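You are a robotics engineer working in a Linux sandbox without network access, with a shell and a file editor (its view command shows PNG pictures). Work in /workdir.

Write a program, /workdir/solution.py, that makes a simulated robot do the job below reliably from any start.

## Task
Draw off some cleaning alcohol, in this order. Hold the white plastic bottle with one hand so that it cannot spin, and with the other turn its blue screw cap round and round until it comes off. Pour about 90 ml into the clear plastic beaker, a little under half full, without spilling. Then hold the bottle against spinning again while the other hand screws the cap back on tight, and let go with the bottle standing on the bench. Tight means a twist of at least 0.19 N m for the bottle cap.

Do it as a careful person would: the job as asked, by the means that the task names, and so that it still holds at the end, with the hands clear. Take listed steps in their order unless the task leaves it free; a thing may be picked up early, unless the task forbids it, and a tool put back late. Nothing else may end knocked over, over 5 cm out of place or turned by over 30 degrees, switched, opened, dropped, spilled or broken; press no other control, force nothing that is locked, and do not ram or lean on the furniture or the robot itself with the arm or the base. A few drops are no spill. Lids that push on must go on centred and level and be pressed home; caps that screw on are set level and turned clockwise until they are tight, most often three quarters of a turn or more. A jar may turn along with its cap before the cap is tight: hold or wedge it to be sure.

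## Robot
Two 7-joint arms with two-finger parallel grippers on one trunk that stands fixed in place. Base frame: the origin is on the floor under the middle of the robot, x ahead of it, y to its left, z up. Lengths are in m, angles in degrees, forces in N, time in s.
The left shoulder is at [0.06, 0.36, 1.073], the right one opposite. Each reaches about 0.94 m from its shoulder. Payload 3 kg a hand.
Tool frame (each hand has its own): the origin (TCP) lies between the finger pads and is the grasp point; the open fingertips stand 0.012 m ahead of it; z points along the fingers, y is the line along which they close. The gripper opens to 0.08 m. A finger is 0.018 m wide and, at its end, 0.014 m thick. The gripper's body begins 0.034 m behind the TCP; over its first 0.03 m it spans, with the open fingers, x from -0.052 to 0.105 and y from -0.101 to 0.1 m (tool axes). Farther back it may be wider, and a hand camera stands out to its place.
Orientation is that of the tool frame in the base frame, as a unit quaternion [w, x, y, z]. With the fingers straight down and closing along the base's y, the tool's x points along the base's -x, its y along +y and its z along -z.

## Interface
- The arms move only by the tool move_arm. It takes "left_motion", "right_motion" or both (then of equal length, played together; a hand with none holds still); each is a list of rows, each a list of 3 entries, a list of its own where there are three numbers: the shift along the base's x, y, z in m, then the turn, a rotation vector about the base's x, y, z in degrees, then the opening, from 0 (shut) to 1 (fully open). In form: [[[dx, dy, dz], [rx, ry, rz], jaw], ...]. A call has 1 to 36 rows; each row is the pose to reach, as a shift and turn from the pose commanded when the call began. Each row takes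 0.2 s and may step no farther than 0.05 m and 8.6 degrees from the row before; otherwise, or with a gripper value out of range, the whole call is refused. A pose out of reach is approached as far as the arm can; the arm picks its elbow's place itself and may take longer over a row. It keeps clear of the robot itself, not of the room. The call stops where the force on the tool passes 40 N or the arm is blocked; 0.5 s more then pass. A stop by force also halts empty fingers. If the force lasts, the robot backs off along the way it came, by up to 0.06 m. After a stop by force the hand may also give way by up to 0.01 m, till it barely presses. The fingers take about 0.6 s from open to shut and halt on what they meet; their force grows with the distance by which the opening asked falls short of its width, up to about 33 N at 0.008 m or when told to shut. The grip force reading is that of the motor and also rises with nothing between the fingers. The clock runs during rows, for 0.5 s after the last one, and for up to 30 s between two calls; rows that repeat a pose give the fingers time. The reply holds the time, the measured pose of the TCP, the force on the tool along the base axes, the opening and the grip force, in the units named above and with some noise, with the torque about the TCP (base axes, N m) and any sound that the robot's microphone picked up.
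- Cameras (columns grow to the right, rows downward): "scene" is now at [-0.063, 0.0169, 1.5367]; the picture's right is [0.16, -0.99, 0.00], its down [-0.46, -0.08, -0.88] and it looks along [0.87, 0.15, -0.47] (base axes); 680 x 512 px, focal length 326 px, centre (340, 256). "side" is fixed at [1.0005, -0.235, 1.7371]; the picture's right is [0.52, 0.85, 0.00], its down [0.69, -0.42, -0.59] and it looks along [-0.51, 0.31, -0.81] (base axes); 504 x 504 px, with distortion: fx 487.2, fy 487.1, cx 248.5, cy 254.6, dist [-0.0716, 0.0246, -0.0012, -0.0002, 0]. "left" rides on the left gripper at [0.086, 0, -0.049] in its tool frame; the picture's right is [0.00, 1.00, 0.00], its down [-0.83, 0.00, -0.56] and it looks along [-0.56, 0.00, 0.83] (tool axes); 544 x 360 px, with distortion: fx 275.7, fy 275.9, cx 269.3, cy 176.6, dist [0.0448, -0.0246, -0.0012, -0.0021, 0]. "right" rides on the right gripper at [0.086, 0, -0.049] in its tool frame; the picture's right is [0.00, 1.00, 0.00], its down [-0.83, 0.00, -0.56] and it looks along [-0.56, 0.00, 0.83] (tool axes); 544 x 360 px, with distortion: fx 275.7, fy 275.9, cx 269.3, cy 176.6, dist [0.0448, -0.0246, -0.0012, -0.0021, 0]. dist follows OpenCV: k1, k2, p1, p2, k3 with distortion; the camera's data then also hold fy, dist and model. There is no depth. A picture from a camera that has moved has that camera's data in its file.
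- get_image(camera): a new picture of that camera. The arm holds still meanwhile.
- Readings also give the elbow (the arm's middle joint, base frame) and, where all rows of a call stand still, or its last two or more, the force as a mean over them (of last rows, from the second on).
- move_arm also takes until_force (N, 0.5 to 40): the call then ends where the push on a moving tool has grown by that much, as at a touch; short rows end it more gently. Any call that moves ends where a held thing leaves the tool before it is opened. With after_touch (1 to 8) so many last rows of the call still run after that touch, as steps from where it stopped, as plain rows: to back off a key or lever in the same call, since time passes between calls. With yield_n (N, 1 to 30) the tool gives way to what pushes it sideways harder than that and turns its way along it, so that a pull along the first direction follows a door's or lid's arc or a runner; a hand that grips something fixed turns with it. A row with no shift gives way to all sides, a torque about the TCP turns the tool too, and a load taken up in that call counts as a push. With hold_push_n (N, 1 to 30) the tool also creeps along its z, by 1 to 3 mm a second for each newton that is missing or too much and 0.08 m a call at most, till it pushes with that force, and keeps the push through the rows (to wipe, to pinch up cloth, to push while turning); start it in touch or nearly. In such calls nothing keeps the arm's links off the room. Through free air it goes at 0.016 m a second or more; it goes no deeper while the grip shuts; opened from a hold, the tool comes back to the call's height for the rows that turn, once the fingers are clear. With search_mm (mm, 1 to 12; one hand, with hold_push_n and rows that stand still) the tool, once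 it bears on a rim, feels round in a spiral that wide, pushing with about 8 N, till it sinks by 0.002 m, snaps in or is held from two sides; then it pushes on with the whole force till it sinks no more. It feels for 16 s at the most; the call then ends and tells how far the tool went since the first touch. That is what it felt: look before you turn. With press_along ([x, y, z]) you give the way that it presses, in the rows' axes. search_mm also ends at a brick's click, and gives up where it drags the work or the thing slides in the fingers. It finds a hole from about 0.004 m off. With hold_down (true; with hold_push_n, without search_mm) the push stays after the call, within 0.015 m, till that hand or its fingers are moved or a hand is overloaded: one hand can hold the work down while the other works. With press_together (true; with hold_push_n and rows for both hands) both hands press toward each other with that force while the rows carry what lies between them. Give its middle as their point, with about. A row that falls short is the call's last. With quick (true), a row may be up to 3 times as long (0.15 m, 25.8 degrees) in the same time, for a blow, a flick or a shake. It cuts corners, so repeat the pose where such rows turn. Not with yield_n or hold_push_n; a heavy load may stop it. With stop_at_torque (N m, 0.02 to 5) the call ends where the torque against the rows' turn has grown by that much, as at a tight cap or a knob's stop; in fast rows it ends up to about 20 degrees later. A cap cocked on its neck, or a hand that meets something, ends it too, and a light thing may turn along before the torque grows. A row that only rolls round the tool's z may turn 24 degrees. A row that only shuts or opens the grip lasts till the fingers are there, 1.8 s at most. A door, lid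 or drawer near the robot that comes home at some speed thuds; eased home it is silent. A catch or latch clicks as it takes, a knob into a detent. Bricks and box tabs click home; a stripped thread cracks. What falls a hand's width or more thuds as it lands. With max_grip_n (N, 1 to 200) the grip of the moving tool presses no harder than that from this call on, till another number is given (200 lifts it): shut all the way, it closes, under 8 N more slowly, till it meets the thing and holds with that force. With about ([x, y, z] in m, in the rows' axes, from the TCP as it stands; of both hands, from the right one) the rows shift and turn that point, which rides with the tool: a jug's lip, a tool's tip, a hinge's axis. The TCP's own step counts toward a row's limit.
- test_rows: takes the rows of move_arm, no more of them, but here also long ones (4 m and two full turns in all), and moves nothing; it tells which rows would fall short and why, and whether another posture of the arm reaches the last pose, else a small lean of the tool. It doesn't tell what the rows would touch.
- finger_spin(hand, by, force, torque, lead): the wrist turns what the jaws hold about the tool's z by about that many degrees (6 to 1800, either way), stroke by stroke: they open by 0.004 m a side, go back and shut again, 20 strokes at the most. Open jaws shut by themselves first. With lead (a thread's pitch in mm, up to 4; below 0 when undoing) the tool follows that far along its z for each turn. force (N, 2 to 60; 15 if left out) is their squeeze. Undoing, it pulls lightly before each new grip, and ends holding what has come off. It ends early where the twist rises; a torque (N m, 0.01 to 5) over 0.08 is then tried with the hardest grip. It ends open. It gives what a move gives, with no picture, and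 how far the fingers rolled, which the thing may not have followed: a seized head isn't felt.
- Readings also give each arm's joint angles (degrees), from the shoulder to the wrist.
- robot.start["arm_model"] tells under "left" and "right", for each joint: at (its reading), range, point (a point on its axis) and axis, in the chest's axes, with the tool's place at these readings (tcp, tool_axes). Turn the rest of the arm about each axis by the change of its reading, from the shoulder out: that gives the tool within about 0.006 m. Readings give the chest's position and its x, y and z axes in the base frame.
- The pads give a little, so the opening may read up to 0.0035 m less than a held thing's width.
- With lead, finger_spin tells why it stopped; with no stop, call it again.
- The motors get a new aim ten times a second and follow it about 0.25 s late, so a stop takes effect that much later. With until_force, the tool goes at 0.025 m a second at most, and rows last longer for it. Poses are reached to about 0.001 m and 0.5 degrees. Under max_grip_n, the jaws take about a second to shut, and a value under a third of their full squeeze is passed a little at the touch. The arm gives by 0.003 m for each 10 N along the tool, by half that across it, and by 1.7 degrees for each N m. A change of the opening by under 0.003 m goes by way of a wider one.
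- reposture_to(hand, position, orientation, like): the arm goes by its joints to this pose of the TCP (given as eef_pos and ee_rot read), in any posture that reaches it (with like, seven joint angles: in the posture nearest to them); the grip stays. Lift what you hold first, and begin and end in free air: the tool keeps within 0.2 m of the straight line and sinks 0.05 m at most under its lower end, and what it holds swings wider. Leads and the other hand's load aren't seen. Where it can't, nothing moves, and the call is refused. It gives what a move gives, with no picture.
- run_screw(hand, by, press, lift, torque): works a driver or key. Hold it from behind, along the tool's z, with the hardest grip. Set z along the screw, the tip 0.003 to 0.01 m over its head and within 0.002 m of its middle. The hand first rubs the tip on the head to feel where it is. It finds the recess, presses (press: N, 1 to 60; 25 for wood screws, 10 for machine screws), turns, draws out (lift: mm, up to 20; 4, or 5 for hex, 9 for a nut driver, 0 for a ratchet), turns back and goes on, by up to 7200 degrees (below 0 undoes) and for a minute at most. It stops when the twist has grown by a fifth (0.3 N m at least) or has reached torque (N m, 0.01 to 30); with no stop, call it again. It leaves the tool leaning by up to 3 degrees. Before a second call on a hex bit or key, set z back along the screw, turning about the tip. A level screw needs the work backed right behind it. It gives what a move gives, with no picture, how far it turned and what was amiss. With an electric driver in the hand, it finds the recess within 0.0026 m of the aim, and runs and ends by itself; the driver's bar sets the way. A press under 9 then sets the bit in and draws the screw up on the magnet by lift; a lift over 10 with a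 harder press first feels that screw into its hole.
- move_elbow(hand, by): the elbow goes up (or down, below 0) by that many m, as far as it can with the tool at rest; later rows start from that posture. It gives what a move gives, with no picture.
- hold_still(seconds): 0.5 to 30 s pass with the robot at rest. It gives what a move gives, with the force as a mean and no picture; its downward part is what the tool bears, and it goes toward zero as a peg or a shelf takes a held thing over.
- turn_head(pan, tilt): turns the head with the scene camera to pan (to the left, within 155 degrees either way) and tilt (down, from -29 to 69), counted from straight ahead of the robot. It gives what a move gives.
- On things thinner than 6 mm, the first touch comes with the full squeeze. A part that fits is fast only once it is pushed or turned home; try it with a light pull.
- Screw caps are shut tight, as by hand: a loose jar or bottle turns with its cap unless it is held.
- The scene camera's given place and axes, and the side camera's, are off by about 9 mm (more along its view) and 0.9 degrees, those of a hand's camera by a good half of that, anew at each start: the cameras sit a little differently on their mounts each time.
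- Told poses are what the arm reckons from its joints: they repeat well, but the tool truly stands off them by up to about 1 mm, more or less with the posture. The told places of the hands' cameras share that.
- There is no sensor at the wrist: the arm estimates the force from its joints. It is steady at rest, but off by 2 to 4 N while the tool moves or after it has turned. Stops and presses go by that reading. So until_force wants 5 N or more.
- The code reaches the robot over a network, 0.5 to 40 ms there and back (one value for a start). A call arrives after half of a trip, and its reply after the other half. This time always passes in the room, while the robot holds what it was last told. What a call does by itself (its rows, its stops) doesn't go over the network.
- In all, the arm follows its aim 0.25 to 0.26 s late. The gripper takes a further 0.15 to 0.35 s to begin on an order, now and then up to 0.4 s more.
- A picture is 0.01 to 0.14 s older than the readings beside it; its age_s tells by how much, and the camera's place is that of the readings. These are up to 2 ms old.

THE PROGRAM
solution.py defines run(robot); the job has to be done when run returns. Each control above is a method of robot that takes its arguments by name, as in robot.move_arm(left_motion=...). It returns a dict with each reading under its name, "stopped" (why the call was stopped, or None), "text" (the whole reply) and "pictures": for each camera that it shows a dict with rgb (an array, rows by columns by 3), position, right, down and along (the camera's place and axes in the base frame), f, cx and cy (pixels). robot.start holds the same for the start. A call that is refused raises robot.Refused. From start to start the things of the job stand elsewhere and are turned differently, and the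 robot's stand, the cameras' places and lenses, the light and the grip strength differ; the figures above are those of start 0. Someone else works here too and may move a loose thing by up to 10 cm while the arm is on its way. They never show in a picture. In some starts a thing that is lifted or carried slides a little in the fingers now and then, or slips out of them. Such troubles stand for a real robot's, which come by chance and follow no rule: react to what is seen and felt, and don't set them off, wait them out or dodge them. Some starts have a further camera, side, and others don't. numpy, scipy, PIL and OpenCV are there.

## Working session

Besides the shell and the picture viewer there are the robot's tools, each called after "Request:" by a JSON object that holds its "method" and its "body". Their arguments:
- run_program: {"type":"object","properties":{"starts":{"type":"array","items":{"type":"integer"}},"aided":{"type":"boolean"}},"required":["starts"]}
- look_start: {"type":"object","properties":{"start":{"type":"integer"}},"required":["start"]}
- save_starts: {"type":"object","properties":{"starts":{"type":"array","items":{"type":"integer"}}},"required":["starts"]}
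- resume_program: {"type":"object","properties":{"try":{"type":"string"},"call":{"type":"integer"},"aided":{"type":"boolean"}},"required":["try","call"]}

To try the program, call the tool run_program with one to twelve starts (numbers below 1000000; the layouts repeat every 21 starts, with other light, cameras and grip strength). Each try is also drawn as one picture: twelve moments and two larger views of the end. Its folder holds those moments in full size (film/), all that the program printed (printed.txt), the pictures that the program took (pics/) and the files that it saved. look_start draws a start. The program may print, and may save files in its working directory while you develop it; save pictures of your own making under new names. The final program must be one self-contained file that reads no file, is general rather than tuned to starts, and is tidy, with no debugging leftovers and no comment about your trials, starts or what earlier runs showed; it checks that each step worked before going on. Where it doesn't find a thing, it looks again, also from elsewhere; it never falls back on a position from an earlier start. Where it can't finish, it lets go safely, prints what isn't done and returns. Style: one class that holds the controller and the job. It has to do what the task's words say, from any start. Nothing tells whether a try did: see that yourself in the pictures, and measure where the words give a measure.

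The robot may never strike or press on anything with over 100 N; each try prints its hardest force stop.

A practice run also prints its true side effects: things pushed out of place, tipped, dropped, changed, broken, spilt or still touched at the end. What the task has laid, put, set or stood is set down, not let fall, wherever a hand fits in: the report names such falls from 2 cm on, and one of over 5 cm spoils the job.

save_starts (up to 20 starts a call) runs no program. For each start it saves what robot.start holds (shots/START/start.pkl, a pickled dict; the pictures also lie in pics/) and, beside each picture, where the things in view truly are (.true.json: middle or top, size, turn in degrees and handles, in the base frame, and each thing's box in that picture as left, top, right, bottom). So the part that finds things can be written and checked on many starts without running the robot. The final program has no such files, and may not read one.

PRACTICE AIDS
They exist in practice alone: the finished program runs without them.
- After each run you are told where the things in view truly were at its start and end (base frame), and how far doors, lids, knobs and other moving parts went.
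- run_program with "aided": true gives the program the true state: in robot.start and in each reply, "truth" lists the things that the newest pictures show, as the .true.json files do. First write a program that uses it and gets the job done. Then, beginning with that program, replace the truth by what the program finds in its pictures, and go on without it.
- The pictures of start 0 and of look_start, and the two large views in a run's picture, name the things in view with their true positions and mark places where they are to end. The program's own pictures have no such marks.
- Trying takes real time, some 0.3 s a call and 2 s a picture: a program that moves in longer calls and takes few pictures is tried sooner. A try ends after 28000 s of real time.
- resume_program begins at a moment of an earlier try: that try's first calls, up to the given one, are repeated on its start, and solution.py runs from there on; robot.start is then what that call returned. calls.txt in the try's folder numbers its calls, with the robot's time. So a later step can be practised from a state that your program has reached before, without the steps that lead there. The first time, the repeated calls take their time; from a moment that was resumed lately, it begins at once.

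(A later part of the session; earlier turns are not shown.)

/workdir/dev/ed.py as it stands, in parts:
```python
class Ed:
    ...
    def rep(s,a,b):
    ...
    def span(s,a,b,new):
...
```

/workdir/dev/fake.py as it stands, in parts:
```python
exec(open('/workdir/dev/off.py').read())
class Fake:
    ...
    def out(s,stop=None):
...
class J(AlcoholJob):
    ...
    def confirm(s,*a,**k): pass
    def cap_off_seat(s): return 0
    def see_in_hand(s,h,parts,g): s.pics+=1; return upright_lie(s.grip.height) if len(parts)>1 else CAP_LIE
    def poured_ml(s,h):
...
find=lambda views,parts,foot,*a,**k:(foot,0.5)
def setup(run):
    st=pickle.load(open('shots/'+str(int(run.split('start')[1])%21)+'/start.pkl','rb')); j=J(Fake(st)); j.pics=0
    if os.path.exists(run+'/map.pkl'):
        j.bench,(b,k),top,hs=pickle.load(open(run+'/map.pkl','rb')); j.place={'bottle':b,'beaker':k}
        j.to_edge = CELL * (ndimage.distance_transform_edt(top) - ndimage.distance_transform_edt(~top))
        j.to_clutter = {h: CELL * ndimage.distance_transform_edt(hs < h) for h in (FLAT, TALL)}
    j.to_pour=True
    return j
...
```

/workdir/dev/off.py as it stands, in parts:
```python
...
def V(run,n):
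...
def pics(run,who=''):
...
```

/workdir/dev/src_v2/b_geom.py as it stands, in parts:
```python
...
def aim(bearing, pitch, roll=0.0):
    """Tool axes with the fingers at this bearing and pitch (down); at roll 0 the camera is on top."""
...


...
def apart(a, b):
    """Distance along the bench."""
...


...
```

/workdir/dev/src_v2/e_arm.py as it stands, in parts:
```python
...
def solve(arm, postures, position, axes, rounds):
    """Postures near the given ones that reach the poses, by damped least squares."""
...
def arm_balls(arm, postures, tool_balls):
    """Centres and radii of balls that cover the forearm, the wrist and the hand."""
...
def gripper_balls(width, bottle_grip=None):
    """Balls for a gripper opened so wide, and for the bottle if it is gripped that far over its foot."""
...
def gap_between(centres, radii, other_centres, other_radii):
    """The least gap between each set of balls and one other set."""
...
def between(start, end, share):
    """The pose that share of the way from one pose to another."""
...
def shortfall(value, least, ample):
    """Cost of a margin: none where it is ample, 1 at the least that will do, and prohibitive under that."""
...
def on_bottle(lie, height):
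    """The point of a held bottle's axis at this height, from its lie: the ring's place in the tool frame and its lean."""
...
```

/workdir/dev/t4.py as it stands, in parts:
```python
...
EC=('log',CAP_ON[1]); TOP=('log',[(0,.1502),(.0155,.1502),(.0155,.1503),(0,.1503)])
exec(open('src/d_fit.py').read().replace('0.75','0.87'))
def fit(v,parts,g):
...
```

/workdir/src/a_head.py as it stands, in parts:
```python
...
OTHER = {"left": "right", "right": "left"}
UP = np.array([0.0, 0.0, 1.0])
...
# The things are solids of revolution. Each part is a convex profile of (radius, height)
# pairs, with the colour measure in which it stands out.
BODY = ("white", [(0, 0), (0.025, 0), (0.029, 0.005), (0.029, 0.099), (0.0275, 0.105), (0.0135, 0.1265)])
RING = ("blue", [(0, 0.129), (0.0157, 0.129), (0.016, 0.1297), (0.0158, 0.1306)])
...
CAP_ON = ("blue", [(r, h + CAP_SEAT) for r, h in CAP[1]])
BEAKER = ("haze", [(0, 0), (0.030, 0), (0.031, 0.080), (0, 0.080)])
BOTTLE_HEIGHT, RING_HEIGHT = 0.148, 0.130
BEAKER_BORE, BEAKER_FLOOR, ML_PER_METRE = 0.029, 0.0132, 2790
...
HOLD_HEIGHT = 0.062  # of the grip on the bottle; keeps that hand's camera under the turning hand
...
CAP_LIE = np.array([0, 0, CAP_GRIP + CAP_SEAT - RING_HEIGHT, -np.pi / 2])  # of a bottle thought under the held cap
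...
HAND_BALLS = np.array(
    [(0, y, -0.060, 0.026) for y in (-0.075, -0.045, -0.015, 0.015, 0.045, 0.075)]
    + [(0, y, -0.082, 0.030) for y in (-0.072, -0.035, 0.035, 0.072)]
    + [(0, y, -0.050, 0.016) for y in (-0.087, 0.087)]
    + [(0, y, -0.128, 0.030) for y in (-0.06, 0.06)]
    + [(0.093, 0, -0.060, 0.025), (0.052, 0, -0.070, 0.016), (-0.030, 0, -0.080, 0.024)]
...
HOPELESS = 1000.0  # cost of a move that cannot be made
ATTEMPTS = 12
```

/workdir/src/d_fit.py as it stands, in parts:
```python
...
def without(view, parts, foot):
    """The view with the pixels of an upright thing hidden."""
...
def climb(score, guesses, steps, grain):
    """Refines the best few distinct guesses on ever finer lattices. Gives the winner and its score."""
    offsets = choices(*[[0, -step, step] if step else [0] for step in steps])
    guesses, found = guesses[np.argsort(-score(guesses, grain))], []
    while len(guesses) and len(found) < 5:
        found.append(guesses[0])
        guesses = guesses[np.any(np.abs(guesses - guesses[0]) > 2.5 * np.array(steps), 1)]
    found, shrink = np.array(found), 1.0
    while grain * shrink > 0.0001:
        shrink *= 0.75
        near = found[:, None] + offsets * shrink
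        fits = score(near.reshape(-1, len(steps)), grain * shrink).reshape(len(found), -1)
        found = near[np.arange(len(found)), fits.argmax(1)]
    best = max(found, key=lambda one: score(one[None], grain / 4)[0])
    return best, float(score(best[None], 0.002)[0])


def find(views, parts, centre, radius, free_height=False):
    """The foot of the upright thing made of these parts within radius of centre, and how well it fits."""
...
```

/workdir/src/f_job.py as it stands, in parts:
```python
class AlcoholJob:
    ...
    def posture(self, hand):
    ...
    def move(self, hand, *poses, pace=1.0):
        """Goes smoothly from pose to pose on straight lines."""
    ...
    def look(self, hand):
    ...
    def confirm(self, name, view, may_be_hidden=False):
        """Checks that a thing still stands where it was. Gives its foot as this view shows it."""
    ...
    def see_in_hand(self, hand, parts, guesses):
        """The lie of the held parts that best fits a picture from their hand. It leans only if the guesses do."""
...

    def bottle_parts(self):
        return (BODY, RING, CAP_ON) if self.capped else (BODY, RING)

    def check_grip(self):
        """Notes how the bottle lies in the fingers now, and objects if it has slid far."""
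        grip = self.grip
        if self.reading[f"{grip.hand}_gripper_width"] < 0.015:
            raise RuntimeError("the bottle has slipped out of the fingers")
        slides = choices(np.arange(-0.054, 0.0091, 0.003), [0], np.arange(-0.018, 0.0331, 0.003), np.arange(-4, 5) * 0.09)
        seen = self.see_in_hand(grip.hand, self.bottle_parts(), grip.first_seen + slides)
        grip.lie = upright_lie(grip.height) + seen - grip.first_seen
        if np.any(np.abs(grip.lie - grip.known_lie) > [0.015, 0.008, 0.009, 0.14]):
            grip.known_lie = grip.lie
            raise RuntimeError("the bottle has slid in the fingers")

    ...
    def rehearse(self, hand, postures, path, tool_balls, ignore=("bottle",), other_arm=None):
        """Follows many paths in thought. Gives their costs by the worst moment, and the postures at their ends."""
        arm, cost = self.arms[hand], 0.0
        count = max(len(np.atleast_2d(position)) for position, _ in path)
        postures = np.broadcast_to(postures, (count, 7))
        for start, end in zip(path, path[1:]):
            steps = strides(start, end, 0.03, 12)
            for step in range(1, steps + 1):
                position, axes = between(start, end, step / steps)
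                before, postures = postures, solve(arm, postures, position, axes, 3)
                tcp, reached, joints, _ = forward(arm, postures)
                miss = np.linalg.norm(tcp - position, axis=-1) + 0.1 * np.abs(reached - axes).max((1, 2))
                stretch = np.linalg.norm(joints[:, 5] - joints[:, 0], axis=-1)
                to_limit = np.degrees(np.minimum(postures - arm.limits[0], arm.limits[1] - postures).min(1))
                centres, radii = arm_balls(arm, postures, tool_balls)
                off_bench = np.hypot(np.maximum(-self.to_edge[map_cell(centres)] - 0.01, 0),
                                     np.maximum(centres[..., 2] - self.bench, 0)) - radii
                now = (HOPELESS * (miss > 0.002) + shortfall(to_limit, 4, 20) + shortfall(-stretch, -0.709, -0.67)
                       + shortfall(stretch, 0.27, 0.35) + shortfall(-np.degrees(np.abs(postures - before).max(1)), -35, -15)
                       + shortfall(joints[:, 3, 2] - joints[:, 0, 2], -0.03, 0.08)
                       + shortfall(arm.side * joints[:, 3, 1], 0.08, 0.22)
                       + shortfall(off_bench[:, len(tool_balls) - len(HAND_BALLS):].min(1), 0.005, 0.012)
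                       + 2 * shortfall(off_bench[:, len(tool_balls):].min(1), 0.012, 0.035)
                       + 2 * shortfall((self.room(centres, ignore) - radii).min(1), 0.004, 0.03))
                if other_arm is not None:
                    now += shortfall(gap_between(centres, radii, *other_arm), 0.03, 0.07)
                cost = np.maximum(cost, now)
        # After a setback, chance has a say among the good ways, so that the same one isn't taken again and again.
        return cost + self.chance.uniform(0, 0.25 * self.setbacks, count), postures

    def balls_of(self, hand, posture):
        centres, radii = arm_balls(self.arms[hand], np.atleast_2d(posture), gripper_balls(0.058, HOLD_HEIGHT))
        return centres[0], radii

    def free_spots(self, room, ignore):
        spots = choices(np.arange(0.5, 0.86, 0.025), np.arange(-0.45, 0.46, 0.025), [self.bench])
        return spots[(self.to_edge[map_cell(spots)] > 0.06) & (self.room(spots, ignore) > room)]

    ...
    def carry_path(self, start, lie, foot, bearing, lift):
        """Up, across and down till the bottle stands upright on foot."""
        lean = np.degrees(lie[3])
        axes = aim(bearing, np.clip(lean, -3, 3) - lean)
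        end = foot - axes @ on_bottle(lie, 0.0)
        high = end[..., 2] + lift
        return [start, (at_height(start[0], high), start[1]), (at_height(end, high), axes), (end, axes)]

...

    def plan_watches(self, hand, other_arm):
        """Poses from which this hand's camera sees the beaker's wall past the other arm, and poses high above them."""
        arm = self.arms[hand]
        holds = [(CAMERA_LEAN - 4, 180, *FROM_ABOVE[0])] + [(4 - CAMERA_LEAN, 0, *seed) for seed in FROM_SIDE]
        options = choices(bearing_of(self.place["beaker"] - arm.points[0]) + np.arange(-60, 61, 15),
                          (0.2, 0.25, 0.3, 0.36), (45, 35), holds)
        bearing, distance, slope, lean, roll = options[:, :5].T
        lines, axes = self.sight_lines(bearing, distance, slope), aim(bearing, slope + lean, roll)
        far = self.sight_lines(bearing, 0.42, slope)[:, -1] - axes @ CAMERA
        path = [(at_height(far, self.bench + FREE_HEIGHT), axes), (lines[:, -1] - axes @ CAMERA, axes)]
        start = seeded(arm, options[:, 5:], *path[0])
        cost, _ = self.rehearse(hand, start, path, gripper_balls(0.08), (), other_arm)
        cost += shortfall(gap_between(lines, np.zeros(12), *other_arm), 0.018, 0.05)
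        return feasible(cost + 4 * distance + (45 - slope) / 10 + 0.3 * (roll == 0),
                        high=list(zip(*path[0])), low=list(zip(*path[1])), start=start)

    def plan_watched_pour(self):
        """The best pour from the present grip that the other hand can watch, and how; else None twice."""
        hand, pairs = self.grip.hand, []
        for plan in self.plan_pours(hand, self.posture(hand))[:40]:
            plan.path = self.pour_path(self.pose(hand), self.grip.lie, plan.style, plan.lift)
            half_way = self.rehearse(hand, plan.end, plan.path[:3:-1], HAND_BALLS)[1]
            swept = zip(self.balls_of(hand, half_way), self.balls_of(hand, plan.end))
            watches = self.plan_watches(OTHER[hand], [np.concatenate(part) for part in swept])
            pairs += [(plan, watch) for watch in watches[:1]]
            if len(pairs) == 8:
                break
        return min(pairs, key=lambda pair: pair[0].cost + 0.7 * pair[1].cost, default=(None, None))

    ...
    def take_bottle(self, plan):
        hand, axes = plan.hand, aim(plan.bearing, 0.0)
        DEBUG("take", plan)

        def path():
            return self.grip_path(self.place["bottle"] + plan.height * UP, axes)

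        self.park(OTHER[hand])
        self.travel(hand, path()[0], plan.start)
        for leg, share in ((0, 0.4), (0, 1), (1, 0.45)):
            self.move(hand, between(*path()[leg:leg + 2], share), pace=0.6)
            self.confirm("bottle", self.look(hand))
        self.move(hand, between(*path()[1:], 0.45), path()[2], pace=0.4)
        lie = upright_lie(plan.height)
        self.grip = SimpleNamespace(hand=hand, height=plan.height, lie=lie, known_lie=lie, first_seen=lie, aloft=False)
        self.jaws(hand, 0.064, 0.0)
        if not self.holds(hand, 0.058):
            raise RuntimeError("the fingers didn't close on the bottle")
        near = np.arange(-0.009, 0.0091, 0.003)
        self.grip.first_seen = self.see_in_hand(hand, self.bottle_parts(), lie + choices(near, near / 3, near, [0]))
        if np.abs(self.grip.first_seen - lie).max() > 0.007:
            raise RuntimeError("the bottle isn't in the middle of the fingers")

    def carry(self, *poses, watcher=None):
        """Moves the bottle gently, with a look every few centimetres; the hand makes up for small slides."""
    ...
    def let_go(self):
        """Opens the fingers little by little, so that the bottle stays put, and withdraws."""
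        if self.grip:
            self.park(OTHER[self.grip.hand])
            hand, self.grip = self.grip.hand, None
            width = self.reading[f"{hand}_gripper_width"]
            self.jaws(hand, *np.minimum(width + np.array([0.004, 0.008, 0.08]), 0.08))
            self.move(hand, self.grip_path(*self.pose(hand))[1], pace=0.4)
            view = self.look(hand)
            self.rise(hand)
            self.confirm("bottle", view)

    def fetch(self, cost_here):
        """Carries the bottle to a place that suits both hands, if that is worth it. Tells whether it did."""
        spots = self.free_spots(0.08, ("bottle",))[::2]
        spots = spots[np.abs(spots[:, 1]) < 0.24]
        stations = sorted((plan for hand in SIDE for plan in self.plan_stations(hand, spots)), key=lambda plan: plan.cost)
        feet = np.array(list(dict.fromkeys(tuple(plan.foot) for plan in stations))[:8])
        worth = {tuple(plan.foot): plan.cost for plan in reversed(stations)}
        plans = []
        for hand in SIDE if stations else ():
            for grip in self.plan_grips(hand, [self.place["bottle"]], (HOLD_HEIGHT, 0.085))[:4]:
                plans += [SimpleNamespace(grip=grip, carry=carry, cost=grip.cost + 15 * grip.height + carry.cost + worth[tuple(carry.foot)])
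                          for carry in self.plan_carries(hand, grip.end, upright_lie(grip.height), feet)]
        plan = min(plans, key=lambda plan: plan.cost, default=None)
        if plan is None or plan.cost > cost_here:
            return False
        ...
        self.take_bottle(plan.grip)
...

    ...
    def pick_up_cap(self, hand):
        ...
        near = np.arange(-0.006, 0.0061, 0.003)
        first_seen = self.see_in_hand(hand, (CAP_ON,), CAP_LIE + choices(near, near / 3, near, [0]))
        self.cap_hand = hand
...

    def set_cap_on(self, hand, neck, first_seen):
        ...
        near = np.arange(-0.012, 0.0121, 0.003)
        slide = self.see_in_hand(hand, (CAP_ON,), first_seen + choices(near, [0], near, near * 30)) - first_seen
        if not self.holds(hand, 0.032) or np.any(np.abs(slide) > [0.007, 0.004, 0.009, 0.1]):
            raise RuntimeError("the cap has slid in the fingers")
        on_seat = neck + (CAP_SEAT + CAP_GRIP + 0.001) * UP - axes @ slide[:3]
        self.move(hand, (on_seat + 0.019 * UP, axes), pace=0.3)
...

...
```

```bash
cd /workdir && cat > dev/p.py <<'E'
import sys; sys.path.insert(0,'/workdir/dev')
from ed import Ed
e=Ed('a_head.py')
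e.rep('''# pairs, with the colour measure in which it stands out.''','''# pairs, with the colour measure in which it stands out; with "log", any change of colour counts.''')
e.rep('''BOTTLE_HEIGHT, RING_HEIGHT =''','''# What a hand's camera sees of the thing that it holds, against any background.
NECK = ("log", [(0, 0.131), (0.0133, 0.131), (0.0133, 0.1465)])
RING_TIPS = ("blue", [(0.0157, 0.129), (0.016, 0.1297), (0.0159, 0.1306), (0.015, 0.131)])
CAP_TOP = ("log", [(0, 0.1502), (0.0155, 0.1502), (0.0155, 0.1503), (0, 0.1503)])
HELD_BOTTLE = (("log", BODY[1]), RING, RING_TIPS)
HELD_CAP = (("log", CAP_ON[1]), CAP_ON, CAP_TOP)
BOTTLE_HEIGHT, RING_HEIGHT =''')
e.rep("ATTEMPTS = 12","ATTEMPTS = 20")
e=Ed('d_fit.py')
e.rep("shrink *= 0.75","shrink *= 0.86")
e=Ed('f_job.py')
e.span('''    def bottle_parts(self):''','''    def check_grip(self):''','''    def bottle_parts(self):
        return *HELD_BOTTLE, HELD_CAP[0] if self.capped else NECK

''')
e.rep("np.arange(-0.054, 0.0091, 0.003), [0]","np.arange(grip.height - 0.125, 0.0091, 0.003), [0]")
e.rep("self.see_in_hand(hand, (CAP_ON,), CAP_LIE","self.see_in_hand(hand, HELD_CAP, CAP_LIE")
e.rep("self.see_in_hand(hand, (CAP_ON,), first_seen","self.see_in_hand(hand, HELD_CAP, first_seen")
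e.rep("[0.007, 0.004, 0.009, 0.1]","[0.007, 0.004, 0.009, 0.12]")
e.rep("- axes @ slide[:3]","- axes @ np.where(np.abs(slide) > 0.0015, slide, 0)[:3]")
e.rep("self.chance.uniform(0, 0.25 * self.setbacks, count)","self.chance.uniform(0, min(0.25 * self.setbacks, 1.5), count)")
e.rep('''        axes = aim(bearing, np.clip(lean, -3, 3) - lean)
        end = foot - axes @ on_bottle(lie, 0.0)
''','''        kept = np.clip(lean, -4, 18)  # to right a bottle that leans outward, the wrist would come too low
        axes = aim(bearing, kept - lean)
        end = foot + 0.025 * abs(np.sin(np.radians(kept))) * UP - axes @ on_bottle(lie, 0.0)
''')
e.rep('''    def plan_watches(self, hand, other_arm):
        """Poses from which this hand's camera sees the beaker's wall past the other arm, and poses high above them."""''',
'''    def plan_watches(self, hand, coming_arm, other_arm):
        """Poses from which this hand's camera sees the beaker past the other arm, and poses to wait in as it comes."""''')
e.rep('''        cost += shortfall(gap_between(lines, np.zeros(12), *other_arm), 0.018, 0.05)
''','''        cost += shortfall(gap_between(lines, np.zeros(12), *other_arm), 0.018, 0.05)
        cost += shortfall(gap_between(*arm_balls(arm, start, gripper_balls(0.08)), *coming_arm), 0.035, 0.08)
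''')
e.rep('''            half_way = self.rehearse(hand, plan.end, plan.path[:3:-1], HAND_BALLS)[1]
            swept = zip(self.balls_of(hand, half_way), self.balls_of(hand, plan.end))
            watches = self.plan_watches(OTHER[hand], [np.concatenate(part) for part in swept])
''','''            postures = [self.posture(hand)]
            for leg, share in product(range(1, 6), (0, 0.3, 0.6)):
                postures.append(solve(self.arms[hand], postures[-1], *between(*plan.path[leg:leg + 2], share), 8))
            watches = self.plan_watches(OTHER[hand], self.balls_of(hand, *postures[:10]), self.balls_of(hand, postures[10], plan.end))
''')
e.span('''    def balls_of(self, hand, posture):''','''    def free_spots(''','''    def balls_of(self, hand, *postures):
        """Balls that cover an arm with the bottle in all of these postures."""
        centres, radii = arm_balls(self.arms[hand], np.vstack(postures), gripper_balls(0.058, HOLD_HEIGHT))
        return np.vstack(centres), np.tile(radii, len(centres))

''')
e.rep("(HOLD_HEIGHT, 0.085))[:4]","(HOLD_HEIGHT, 0.078, 0.086))[:8]")
e.rep('''                plans += [SimpleNamespace(grip=grip, carry=carry, cost=grip.cost + 15 * grip.height + carry.cost + worth[tuple(carry.foot)])
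''','''                grip.cost += 0.4 + 70 * (grip.height - HOLD_HEIGHT)
                plans += [SimpleNamespace(grip=grip, carry=carry, cost=grip.cost + carry.cost + worth[tuple(carry.foot)])
''')
e.rep('''            self.confirm("bottle", self.look(hand))
        self.move(hand, between''','''            view = self.look(hand)
            self.confirm("beaker", without(view, (BODY, CAP_ON), self.confirm("bottle", view)), may_be_hidden=True)
        self.move(hand, between''')
E
python dev/p.py; sed -i 's/    def cap_off_seat(s): return 0/    def cap_off_seat(s): return 0\n    def confirm_cap(s,h): pass/; s/if len(parts)>1 else CAP_LIE/if len(parts)>3 else CAP_LIE/; s/^def setup(run):/without=lambda *a:None\ndef setup(run):/' dev/fake.py; (python dev/fake.py 0 1 2 3 4 6 > /tmp/a & python dev/fake.py 7 8 11 12 16 29 > /tmp/b; wait; cat /tmp/a /tmp/b | grep -E "^runs|fetch|take|pour|FAIL|cpu|!" | cut -c1-170)
```

```text
runs/015_start0 {'bottle': array([0.61 , 0.189, 0.902]), 'beaker': array([ 0.828, -0.106,  0.902])}
   take cost=2.69 hand=right foot=[0.61 0.19 0.9 ] bearing=-0.0 height=0.062 end=[27, 49, 36, 95, -134, 82, -48]
   pour cost=2.43 style=[-18.  -1.  35. -30.] lift=0.018 end=[10, 28, 7, 97, -83, 32, -175] watch 1.67 [0.784 0.075 1.059] [-26.  25.  37.  92.  69.  59.  73.]
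   take cost=0.23 hand=right foot=[0.61 0.19 0.9 ] bearing=-0.0 height=0.062 end=[27, 49, 36, 95, -134, 82, -48]
   cpu 29 sim 310 calls 120 pics 61
runs/015_start1 {'bottle': array([0.638, 0.166, 0.902]), 'beaker': array([ 0.914, -0.151,  0.902])}
   take cost=3.34 hand=right foot=[0.64 0.17 0.9 ] bearing=-3.0 height=0.062 end=[24, 49, 36, 94, -134, 81, -48]
   pour cost=2.63 style=[-10.  -1.  20.   0.] lift=0.042 end=[22, 45, -22, 74, -103, 12, -152] watch 2.0 [0.858 0.071 1.101] [-12.  44.  32.  65.  58.  56.  84.]
   take cost=0.35 hand=right foot=[0.64 0.17 0.9 ] bearing=72.0 height=0.062 end=[37, 39, -1, 98, 135, 57, 29]
   cpu 27 sim 318 calls 125 pics 62
runs/015_start2 {'bottle': array([0.73 , 0.113, 0.902]), 'beaker': array([ 0.879, -0.09 ,  0.902])}
   take cost=3.05 hand=right foot=[0.73 0.11 0.9 ] bearing=5.0 height=0.062 end=[40, 45, 1, 88, -134, 54, -33]
   pour cost=2.2 style=[-6. -1.  5.  0.] lift=0.018 end=[38, 45, -32, 82, -136, 26, -113] watch 1.91 [0.815 0.13  1.101] [ 36.  36. -48.  83. 103.  84.  74.]
   take cost=0.55 hand=right foot=[0.73 0.11 0.9 ] bearing=65.0 height=0.062 end=[30, 45, -1, 88, 134, 54, 33]
   cpu 29 sim 324 calls 127 pics 59
runs/015_start3 {'bottle': array([0.797, 0.237, 0.901]), 'beaker': array([ 0.91 , -0.097,  0.901])}
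   fetch 1000.0 5.24 cost=0.27 foot=[0.73 0.2  0.9 ] bearing=21.0 lift=0.018
   take cost=1.52 hand=left foot=[0.8  0.24 0.9 ] bearing=21.0 height=0.078 end=[16, 33, 1, 107, -135, 59, -28]
   take cost=3.2 hand=right foot=[0.73 0.2  0.9 ] bearing=70.0 height=0.062 end=[15, 60, 34, 69, 111, 35, 30]
   take cost=2.76 hand=right foot=[0.73 0.2  0.9 ] bearing=10.0 height=0.062 end=[44, 55, 2, 71, -131, 49, -39]
   pour cost=2.67 style=[-19.  -1.  20.   0.] lift=0.042 end=[30, 45, -22, 78, -87, 26, -161] watch 2.15 [0.844 0.123 1.1  ] [-19.  37.  34.  75.  62.  56.  80.]
   take cost=0.39 hand=right foot=[0.73 0.2  0.9 ] bearing=70.0 height=0.062 end=[15, 60, 34, 69, 111, 35, 30]
   cpu 47 sim 409 calls 167 pics 74
runs/015_start4 {'bottle': array([0.764, 0.064, 0.901]), 'beaker': array([0.957, 0.177, 0.901])}
   fetch 1000.0 5.83 cost=0.27 foot=[ 0.68 -0.02  0.9 ] bearing=-68.0 lift=0.018
   take cost=1.52 hand=left foot=[0.76 0.06 0.9 ] bearing=-68.0 height=0.078 end=[13, 39, -1, 97, 117, 67, 39]
   take cost=3.66 hand=left foot=[ 0.68 -0.02  0.9 ] bearing=-2.0 height=0.062 end=[39, 31, 1, 111, -136, 62, -25]
   pour cost=2.31 style=[24.  1. 20.  0.] lift=0.018 end=[19, 49, -15, 69, -84, 28, -167] watch 3.39 [ 0.858 -0.001  1.024] [ 16.  26.  -5.  88. 106.  51.  63.]
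   take cost=0.45 hand=left foot=[ 0.68 -0.02  0.9 ] bearing=-62.0 height=0.062 end=[25, 31, -1, 111, 136, 62, 25]
   cpu 34 sim 377 calls 149 pics 67
runs/015_start6 {'bottle': array([0.669, 0.125, 0.902]), 'beaker': array([0.765, 0.079, 0.902])}
   take cost=2.93 hand=right foot=[0.67 0.13 0.9 ] bearing=-6.0 height=0.062 end=[20, 49, 36, 95, -134, 82, -48]
   pour cost=2.13 style=[ 8. -1.  5.  0.] lift=0.018 end=[19, 34, 12, 95, -146, 41, -128] watch 1.02 [0.753 0.16  1.093] [  3.  21.  -0.  75.  15.  81. -81.]
   take cost=0.44 hand=right foot=[0.67 0.13 0.9 ] bearing=-6.0 height=0.062 end=[20, 49, 36, 95, -134, 82, -48]
   cpu 25 sim 305 calls 119 pics 53
runs/015_start11 {'bottle': array([ 0.858, -0.057,  0.903]), 'beaker': array([0.733, 0.037, 0.903])}
   fetch 1000.0 8.23 cost=1.02 foot=[ 0.63 -0.02  0.9 ] bearing=66.0 lift=0.018
   take cost=3.63 hand=right foot=[ 0.86 -0.06  0.9 ] bearing=36.0 height=0.086 end=[-5, 53, 33, 76, 145, 30, 4]
   take cost=2.88 hand=right foot=[ 0.63 -0.02  0.9 ] bearing=1.0 height=0.062 end=[39, 23, 1, 126, -136, 67, -21]
   pour cost=2.09 style=[ 7. -1.  5.  0.] lift=0.018 end=[44, 28, -18, 105, -145, 38, -114] watch 1.02 [0.727 0.118 1.094] [  7.  18.  -1.  79.  15.  80. -82.]
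   take cost=0.36 hand=right foot=[ 0.63 -0.02  0.9 ] bearing=1.0 height=0.062 end=[39, 23, 1, 126, -136, 67, -21]
   cpu 27 sim 343 calls 137 pics 59
runs/015_start12 {'bottle': array([0.657, 0.023, 0.901]), 'beaker': array([ 0.635, -0.18 ,  0.901])}
   take cost=2.84 hand=right foot=[0.66 0.02 0.9 ] bearing=3.0 height=0.062 end=[40, 29, 1, 115, -136, 63, -24]
   pour cost=2.28 style=[-19.  -1.   5. -30.] lift=0.018 end=[30, 0, -10, 145, -132, 59, -121] watch 1.08 [ 0.653 -0.101  1.092] [ 25.  28.   0.  65.  14.  84. -79.]
   take cost=0.13 hand=right foot=[0.66 0.02 0.9 ] bearing=3.0 height=0.062 end=[40, 29, 1, 115, -136, 63, -24]
   cpu 28 sim 310 calls 120 pics 58
runs/015_start16 {'bottle': array([ 0.776, -0.051,  0.902]), 'beaker': array([ 0.956, -0.205,  0.902])}
   fetch 1000.0 5.47 cost=0.27 foot=[0.65 0.03 0.9 ] bearing=-75.0 lift=0.018
   take cost=1.52 hand=left foot=[ 0.78 -0.05  0.9 ] bearing=-75.0 height=0.078 end=[21, 49, -1, 80, 115, 63, 45]
   take cost=3.24 hand=right foot=[0.65 0.03 0.9 ] bearing=3.0 height=0.062 end=[41, 29, 1, 116, -136, 63, -24]
   pour cost=2.66 style=[-26.  -1.  20.   0.] lift=0.042 end=[19, 48, -18, 71, -84, 27, -166] watch 3.16 [ 0.861 -0.025  1.024] [ 18.  29.  -5.  84. 106.  51.  64.]
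   take cost=0.33 hand=right foot=[0.65 0.03 0.9 ] bearing=3.0 height=0.062 end=[41, 29, 1, 116, -136, 63, -24]
   cpu 36 sim 364 calls 145 pics 67
runs/015_start29 {'bottle': array([0.855, 0.182, 0.901]), 'beaker': array([0.727, 0.107, 0.901])}
   fetch 1000.0 5.21 cost=0.6 foot=[0.68 0.23 0.9 ] bearing=-58.0 lift=0.018
   take cost=0.91 hand=left foot=[0.86 0.18 0.9 ] bearing=-58.0 height=0.062 end=[4, 49, -1, 83, 116, 64, 43]
   take cost=3.15 hand=right foot=[0.68 0.23 0.9 ] bearing=14.0 height=0.062 end=[23, 57, 36, 81, -149, 63, -49]
   pour cost=2.33 style=[ 11.  -1.   5. -30.] lift=0.018 end=[16, 32, 18, 100, -147, 44, -129] watch 1.02 [0.714 0.187 1.093] [  2.  12.  -1.  88.  15.  78. -83.]
   take cost=0.56 hand=right foot=[0.68 0.23 0.9 ] bearing=14.0 height=0.062 end=[23, 57, 36, 81, -149, 63, -49]
   cpu 22 sim 341 calls 137 pics 64
runs/015_start7 {'bottle': array([ 0.793, -0.027,  0.9  ]), 'beaker': array([ 0.64 , -0.139,  0.9  ])}
   fetch 1000.0 5.13 cost=0.65 foot=[0.68 0.03 0.9 ] bearing=-6.0 lift=0.018
   take cost=0.96 hand=right foot=[ 0.79 -0.03  0.9 ] bearing=-21.0 height=0.062 end=[34, 47, 1, 85, -116, 65, -42]
   take cost=3.18 hand=right foot=[0.68 0.03 0.9 ] bearing=2.0 height=0.062 end=[39, 32, 1, 111, -136, 62, -25]
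   pour cost=2.49 style=[-15.  -1.   5. -30.] lift=0.018 end=[32, 3, -9, 142, -132, 59, -121] watch 1.03 [ 0.655 -0.06   1.092] [ 22.  22.  -0.  74.  15.  81. -81.]
   take cost=0.46 hand=right foot=[0.68 0.03 0.9 ] bearing=2.0 height=0.062 end=[39, 32, 1, 111, -136, 62, -25]
   cpu 35 sim 340 calls 137 pics 66
runs/015_start8 {'bottle': array([0.855, 0.182, 0.902]), 'beaker': array([0.727, 0.107, 0.902])}
   fetch 1000.0 5.21 cost=0.6 foot=[0.68 0.23 0.9 ] bearing=-58.0 lift=0.018
   take cost=0.91 hand=left foot=[0.86 0.18 0.9 ] bearing=-58.0 height=0.062 end=[4, 49, -1, 83, 116, 64, 43]
   take cost=3.14 hand=right foot=[0.68 0.23 0.9 ] bearing=14.0 height=0.062 end=[23, 57, 36, 81, -149, 63, -49]
   pour cost=2.32 style=[ 11.  -1.   5. -30.] lift=0.018 end=[16, 32, 18, 100, -147, 44, -129] watch 1.02 [0.714 0.187 1.093] [  2.  12.  -1.  88.  15.  78. -83.]
   take cost=0.56 hand=right foot=[0.68 0.23 0.9 ] bearing=14.0 height=0.062 end=[23, 57, 36, 81, -149, 63, -49]
   cpu 23 sim 341 calls 137 pics 64
```

```bash
cd /workdir && cat > dev/t4.py <<'E'
__name__='x'
exec(open('/workdir/dev/t2.py').read())
for run in sys.argv[1:]:
  out=[]
  for n in [n for n in pics(run,'take_bottle') if n not in pics(run,'see_in')]:
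    v=V(run,n); P=v.state['place']; f,s=find([v],(BODY,),P['bottle'],.02); w=without(v,(BODY,CAP_ON),f)
    g,t=find([w],(BEAKER,),P['beaker'],.02); o=f'{n}:{s:.2f} {t:.2f}/{apart(g,P["beaker"])*1e3:.0f}'
    if t<.2 or apart(g,P['beaker'])>.012:
        g,t=find([w],(BEAKER,),P['beaker'],.12); o+=f'>>{t:.2f}/{apart(g,P["beaker"])*1e3:.0f}'
    out.append(o)
  print(run[-3:],' | '.join(out))
E
python dev/t4.py 026_start11{0,3,4,5,6,7} > /tmp/a & python dev/t4.py 026_start1{18,19,20,21,22,23}; wait; cat /tmp/a
```

```text
118 28:0.46 0.44/0 | 31:0.47 0.51/0 | 33:0.50 0.50/1 | 156:0.46 0.44/0 | 158:0.47 0.53/1 | 160:0.50 0.50/0
119 28:0.43 0.00/28>>0.00/170 | 30:0.36 0.00/28>>0.00/170 | 32:0.38 0.00/28>>0.00/170 | 110:0.51 0.00/28>>0.01/114 | 112:0.47 0.00/28>>0.00/170 | 114:0.50 0.00/28>>0.00/170 | 227:0.44 0.00/28>>0.00/170 | 229:0.36 0.00/28>>0.00/170 | 232:0.38 0.00/28>>0.00/170
120 33:0.45 0.14/3>>0.14/3 | 35:0.45 0.00/28>>0.06/144 | 37:0.47 0.00/28>>0.06/151 | 179:0.48 0.12/6>>0.12/4 | 181:0.45 0.00/28>>0.06/177 | 183:0.47 0.00/28>>0.07/143
121 27:0.50 0.54/3 | 29:0.53 0.39/5 | 31:0.50 0.41/5 | 54:0.49 0.44/7 | 57:0.47 0.29/5 | 59:0.49 0.30/6 | 194:0.51 0.45/7 | 196:0.47 0.29/6 | 198:0.50 0.31/5
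122 31:0.42 0.37/2 | 34:0.48 0.35/2 | 36:0.50 0.40/1 | 62:0.46 0.44/4 | 64:0.49 0.45/4 | 67:0.50 0.37/4 | 219:0.43 0.36/1 | 221:0.43 0.32/8 | 223:0.43 0.27/25>>0.28/25 | 321:0.48 0.49/5 | 323:0.48 0.46/3 | 325:0.51 0.43/3 | 406:0.47 0.43/4 | 409:0.46 0.47/3 | 411:0.49 0.18/3>>0.18/3
123 30:0.46 0.00/28>>0.14/138 | 32:0.52 0.00/28>>0.09/129 | 34:0.50 0.00/28>>0.15/138 | 63:0.48 0.42/2 | 66:0.46 0.47/5 | 69:0.47 0.49/5 | 209:0.43 0.00/28>>0.01/124 | 211:0.37 0.00/28>>0.26/162 | 213:0.37 0.00/28>>0.00/170
110 31:0.41 0.09/3>>0.10/2 | 34:0.46 0.33/9 | 36:0.43 0.03/4>>0.16/184 | 63:0.48 0.58/1 | 65:0.45 0.56/1 | 67:0.47 0.55/1 | 221:0.44 0.50/2 | 224:0.45 0.39/3 | 226:0.41 0.45/3 | 286:0.47 0.50/3 | 289:0.51 0.47/3 | 291:0.51 0.52/3 | 345:0.48 0.55/1 | 348:0.44 0.60/1 | 350:0.47 0.50/0
113 32:0.41 0.30/3 | 34:0.48 0.54/1 | 36:0.45 0.36/2 | 64:0.47 0.56/5 | 66:0.47 0.47/4 | 69:0.48 0.52/10 | 187:0.48 0.58/5 | 189:0.47 0.48/4 | 191:0.49 0.51/9
114 29:0.45 0.49/0 | 32:0.53 0.44/1 | 34:0.50 0.49/1 | 61:0.46 0.50/1 | 63:0.48 0.01/20>>0.17/74 | 65:0.51 0.04/41>>0.21/66 | 186:0.41 0.51/0 | 188:0.41 0.40/0 | 190:0.39 0.49/1
115 28:0.42 0.35/3 | 31:0.40 0.49/2 | 33:0.39 0.36/2 | 59:0.48 0.27/2 | 62:0.51 0.40/0 | 65:0.53 0.30/1 | 212:0.45 0.30/2 | 215:0.45 0.37/3 | 217:0.45 0.43/2 | 275:0.42 0.24/17>>0.22/78 | 277:0.45 0.00/33>>0.25/159 | 279:0.43 0.00/26>>0.13/168 | 367:0.48 0.31/2 | 369:0.52 0.37/2 | 371:0.52 0.43/2 | 439:0.48 0.31/2 | 441:0.51 0.38/3 | 444:0.52 0.43/2
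116 29:0.39 0.41/1 | 31:0.41 0.41/2 | 34:0.40 0.35/2 | 90:0.39 0.44/1 | 92:0.41 0.45/2 | 95:0.40 0.46/2 | 123:0.46 0.52/2 | 125:0.42 0.57/3 | 127:0.41 0.52/3 | 252:0.48 0.53/2 | 255:0.42 0.52/3 | 257:0.39 0.59/2
117 30:0.45 0.12/5>>0.19/157 | 32:0.47 0.23/3 | 34:0.50 0.01/26>>0.18/90 | 189:0.45 0.31/3 | 191:0.49 0.38/2 | 193:0.50 0.38/3
```

```bash
cd /workdir && cat dev/build.sh && wc -l src/*.py && cat src/a_head.py src/b_geom.py
```

```text
#!/bin/bash
cd /workdir
if [ "$1" = final ]; then cat src/[a-z]_*.py | grep -v '^ *DEBUG(' > solution.py; else cat src/[a-y]_*.py dev/dbg.py $1 > solution.py; fi
python -c "import ast;ast.parse(open('solution.py').read())"; wc -l solution.py
   74 src/a_head.py
   49 src/b_geom.py
  139 src/c_vision.py
  185 src/d_fit.py
  115 src/e_arm.py
  825 src/f_job.py
    4 src/z_run.py
 1391 total
"""Draw off 90 ml of cleaning alcohol: uncap the bottle, pour into the beaker, cap it again."""
from contextlib import suppress
from itertools import combinations, product
from types import SimpleNamespace

import cv2
import numpy as np
from scipy import ndimage, optimize
from scipy.spatial.transform import Rotation

SIDE = {"left": 1, "right": -1}
OTHER = {"left": "right", "right": "left"}
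UP = np.array([0.0, 0.0, 1.0])
AREA = ((0.42, 1.16), (-0.56, 0.56))  # x and y ranges of the bench that the arms can work on
USUAL_BENCH = 0.9  # height assumed until it is measured
CELL = 0.005  # mesh of the bench map
FLAT, TALL = 0.024, 0.10  # heights allowed for the other things on the bench
CAMERA = np.array([0.086, 0.0, -0.049])  # place of a hand's camera in its tool frame
CAMERA_LEAN = 34.2  # degrees between its view and the fingers

# The things are solids of revolution. Each part is a convex profile of (radius, height)
# pairs, with the colour measure in which it stands out; with "log", any change of colour counts.
BODY = ("white", [(0, 0), (0.025, 0), (0.029, 0.005), (0.029, 0.099), (0.0275, 0.105), (0.0135, 0.1265)])
RING = ("blue", [(0, 0.129), (0.0157, 0.129), (0.016, 0.1297), (0.0158, 0.1306)])
CAP = ("blue", [(0, 0), (0.016, 0), (0.016, 0.015), (0.015, 0.016), (0, 0.016)])
CAP_SEAT = 0.1347  # height of the shut cap's lower edge
CAP_ON = ("blue", [(r, h + CAP_SEAT) for r, h in CAP[1]])
BEAKER = ("haze", [(0, 0), (0.030, 0), (0.031, 0.080), (0, 0.080)])
# What a hand's camera sees of the thing that it holds, against any background.
NECK = ("log", [(0, 0.131), (0.0133, 0.131), (0.0133, 0.1465)])
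RING_TIPS = ("blue", [(0.0157, 0.129), (0.016, 0.1297), (0.0159, 0.1306), (0.015, 0.131)])
CAP_TOP = ("log", [(0, 0.1502), (0.0155, 0.1502), (0.0155, 0.1503), (0, 0.1503)])
HELD_BOTTLE = (("log", BODY[1]), RING, RING_TIPS)
HELD_CAP = (("log", CAP_ON[1]), CAP_ON, CAP_TOP)
BOTTLE_HEIGHT, RING_HEIGHT = 0.148, 0.130
BEAKER_BORE, BEAKER_FLOOR, ML_PER_METRE = 0.029, 0.0132, 2790
THINGS = {"bottle": SimpleNamespace(part=BODY, radius=0.029, height=0.152, least_score=0.2),
          "beaker": SimpleNamespace(part=BEAKER, radius=0.033, height=0.081, least_score=0.2),
          "cap": SimpleNamespace(part=CAP, radius=0.017, height=0.017, least_score=0.2)}
THREAD_PITCH_MM = 3.0
WANTED_ML = 90.0
ML_PER_DEGREE = 9.7  # what leaves the bottle as it is tilted further
TIGHT_NM = 0.30

HOLD_HEIGHT = 0.062  # of the grip on the bottle; keeps that hand's camera under the turning hand
CAP_GRIP = 0.0135  # of the TCP over the cap's lower edge
CAP_LIE = np.array([0, 0, CAP_GRIP + CAP_SEAT - RING_HEIGHT, -np.pi / 2])  # of a bottle thought under the held cap
POUR_HEIGHT = 0.121  # of the TCP over the bench while pouring
SIGHT_HEIGHT = 0.21  # of the TCP over the bench for sighting the cap or the neck
CAP_CARRY = 0.178  # of the TCP over the bench with the loose cap
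TIP_HEIGHT = 0.018  # of the TCP over the bench for tipping a fallen cap over
REACH_FROM_ABOVE = 0.735  # from a shoulder along the bench, with the fingers straight down
FREE_HEIGHT = 0.28  # over the bench, from where an arm may change its posture
LIFTS = (0.018, 0.042, 0.105)  # heights at which the bottle may be carried
STAND_OFF = 0.085  # of the TCP from the bottle before it goes in

# Balls (x, y, z, radius in the tool frame) that stand for the gripper's body, its camera and the last link.
HAND_BALLS = np.array(
    [(0, y, -0.060, 0.026) for y in (-0.075, -0.045, -0.015, 0.015, 0.045, 0.075)]
    + [(0, y, -0.082, 0.030) for y in (-0.072, -0.035, 0.035, 0.072)]
    + [(0, y, -0.050, 0.016) for y in (-0.087, 0.087)]
    + [(0, y, -0.128, 0.030) for y in (-0.06, 0.06)]
    + [(0.093, 0, -0.060, 0.025), (0.052, 0, -0.070, 0.016), (-0.030, 0, -0.080, 0.024)]
    + [(0, 0, z, 0.048) for z in (-0.125, -0.165, -0.205, -0.245)])
# Postures (degrees) from which poses are solved: hand from above, and from the side with either wrist.
FROM_ABOVE = np.radians([[0, 0, 0, 107, 0, 72, -45]])
FROM_SIDE = np.radians([[-swivel, 10, swivel, 120, 120 * way, 60, 30 * way] for way in (1, -1) for swivel in (-45, 0, 45)])
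# Poses of the left hand for looking over the bench (x, y, z, bearing, pitch, roll); the right one mirrors them.
SURVEY = [(0.52, 0.22, 1.22, -15, 88, -180), (0.62, 0.16, 1.21, -25, 80, -140), (0.72, 0.21, 1.20, -5, 75, -80),
          (0.80, 0.28, 1.20, 0, 48, -20), (0.74, 0.15, 1.20, -15, 50, 0)]
SURVEY_SHIFTS = np.array([(0, 0, 0), (-0.04, 0.04, 0.03), (-0.03, -0.04, 0.05)])  # for looking again from elsewhere
PARK = (0.42, 0.40, 1.25, 0, 90, -150)
HOPELESS = 1000.0  # cost of a move that cannot be made
ATTEMPTS = 20


# ---------------------------------------------------------------- geometry

def unit(v):
    return v / np.maximum(np.linalg.norm(v, axis=-1, keepdims=True), 1e-9)


def aim(bearing, pitch, roll=0.0):
    """Tool axes with the fingers at this bearing and pitch (down); at roll 0 the camera is on top."""
    angles = np.stack(np.broadcast_arrays(bearing, 90.0 + np.asarray(pitch), 180.0 + np.asarray(roll)), -1)
    return Rotation.from_euler("ZYZ", angles, degrees=True).as_matrix()


def turn_between(start, end):
    """Rotation vector (radians, base axes) that takes one set of axes to another."""
    return Rotation.from_matrix(end @ np.swapaxes(start, -1, -2)).as_rotvec()


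def lattice(*axes):
    return np.stack(np.meshgrid(*axes, indexing="ij"), -1)


def choices(*axes):
    """All combinations of these values, one a row; an axis may itself consist of rows."""
    return np.array([np.hstack(row) for row in product(*axes)], float)


def bearing_of(way):
    return np.degrees(np.arctan2(way[..., 1], way[..., 0]))


def heading(bearing):
    return aim(bearing, 0.0)[..., 2]


def at_height(position, z):
    return position * [1, 1, 0] + np.asarray(z)[..., None] * UP


def apart(a, b):
    """Distance along the bench."""
    return np.linalg.norm((a - b)[..., :2], axis=-1)


def mirrored(hand, pose):
    """The pose of either hand for (x, y, z, bearing, pitch, roll) of the left one."""
    x, y, z, bearing, pitch, roll = pose
    return np.array([x, SIDE[hand] * y, z]), aim(SIDE[hand] * bearing, pitch, SIDE[hand] * roll)
```

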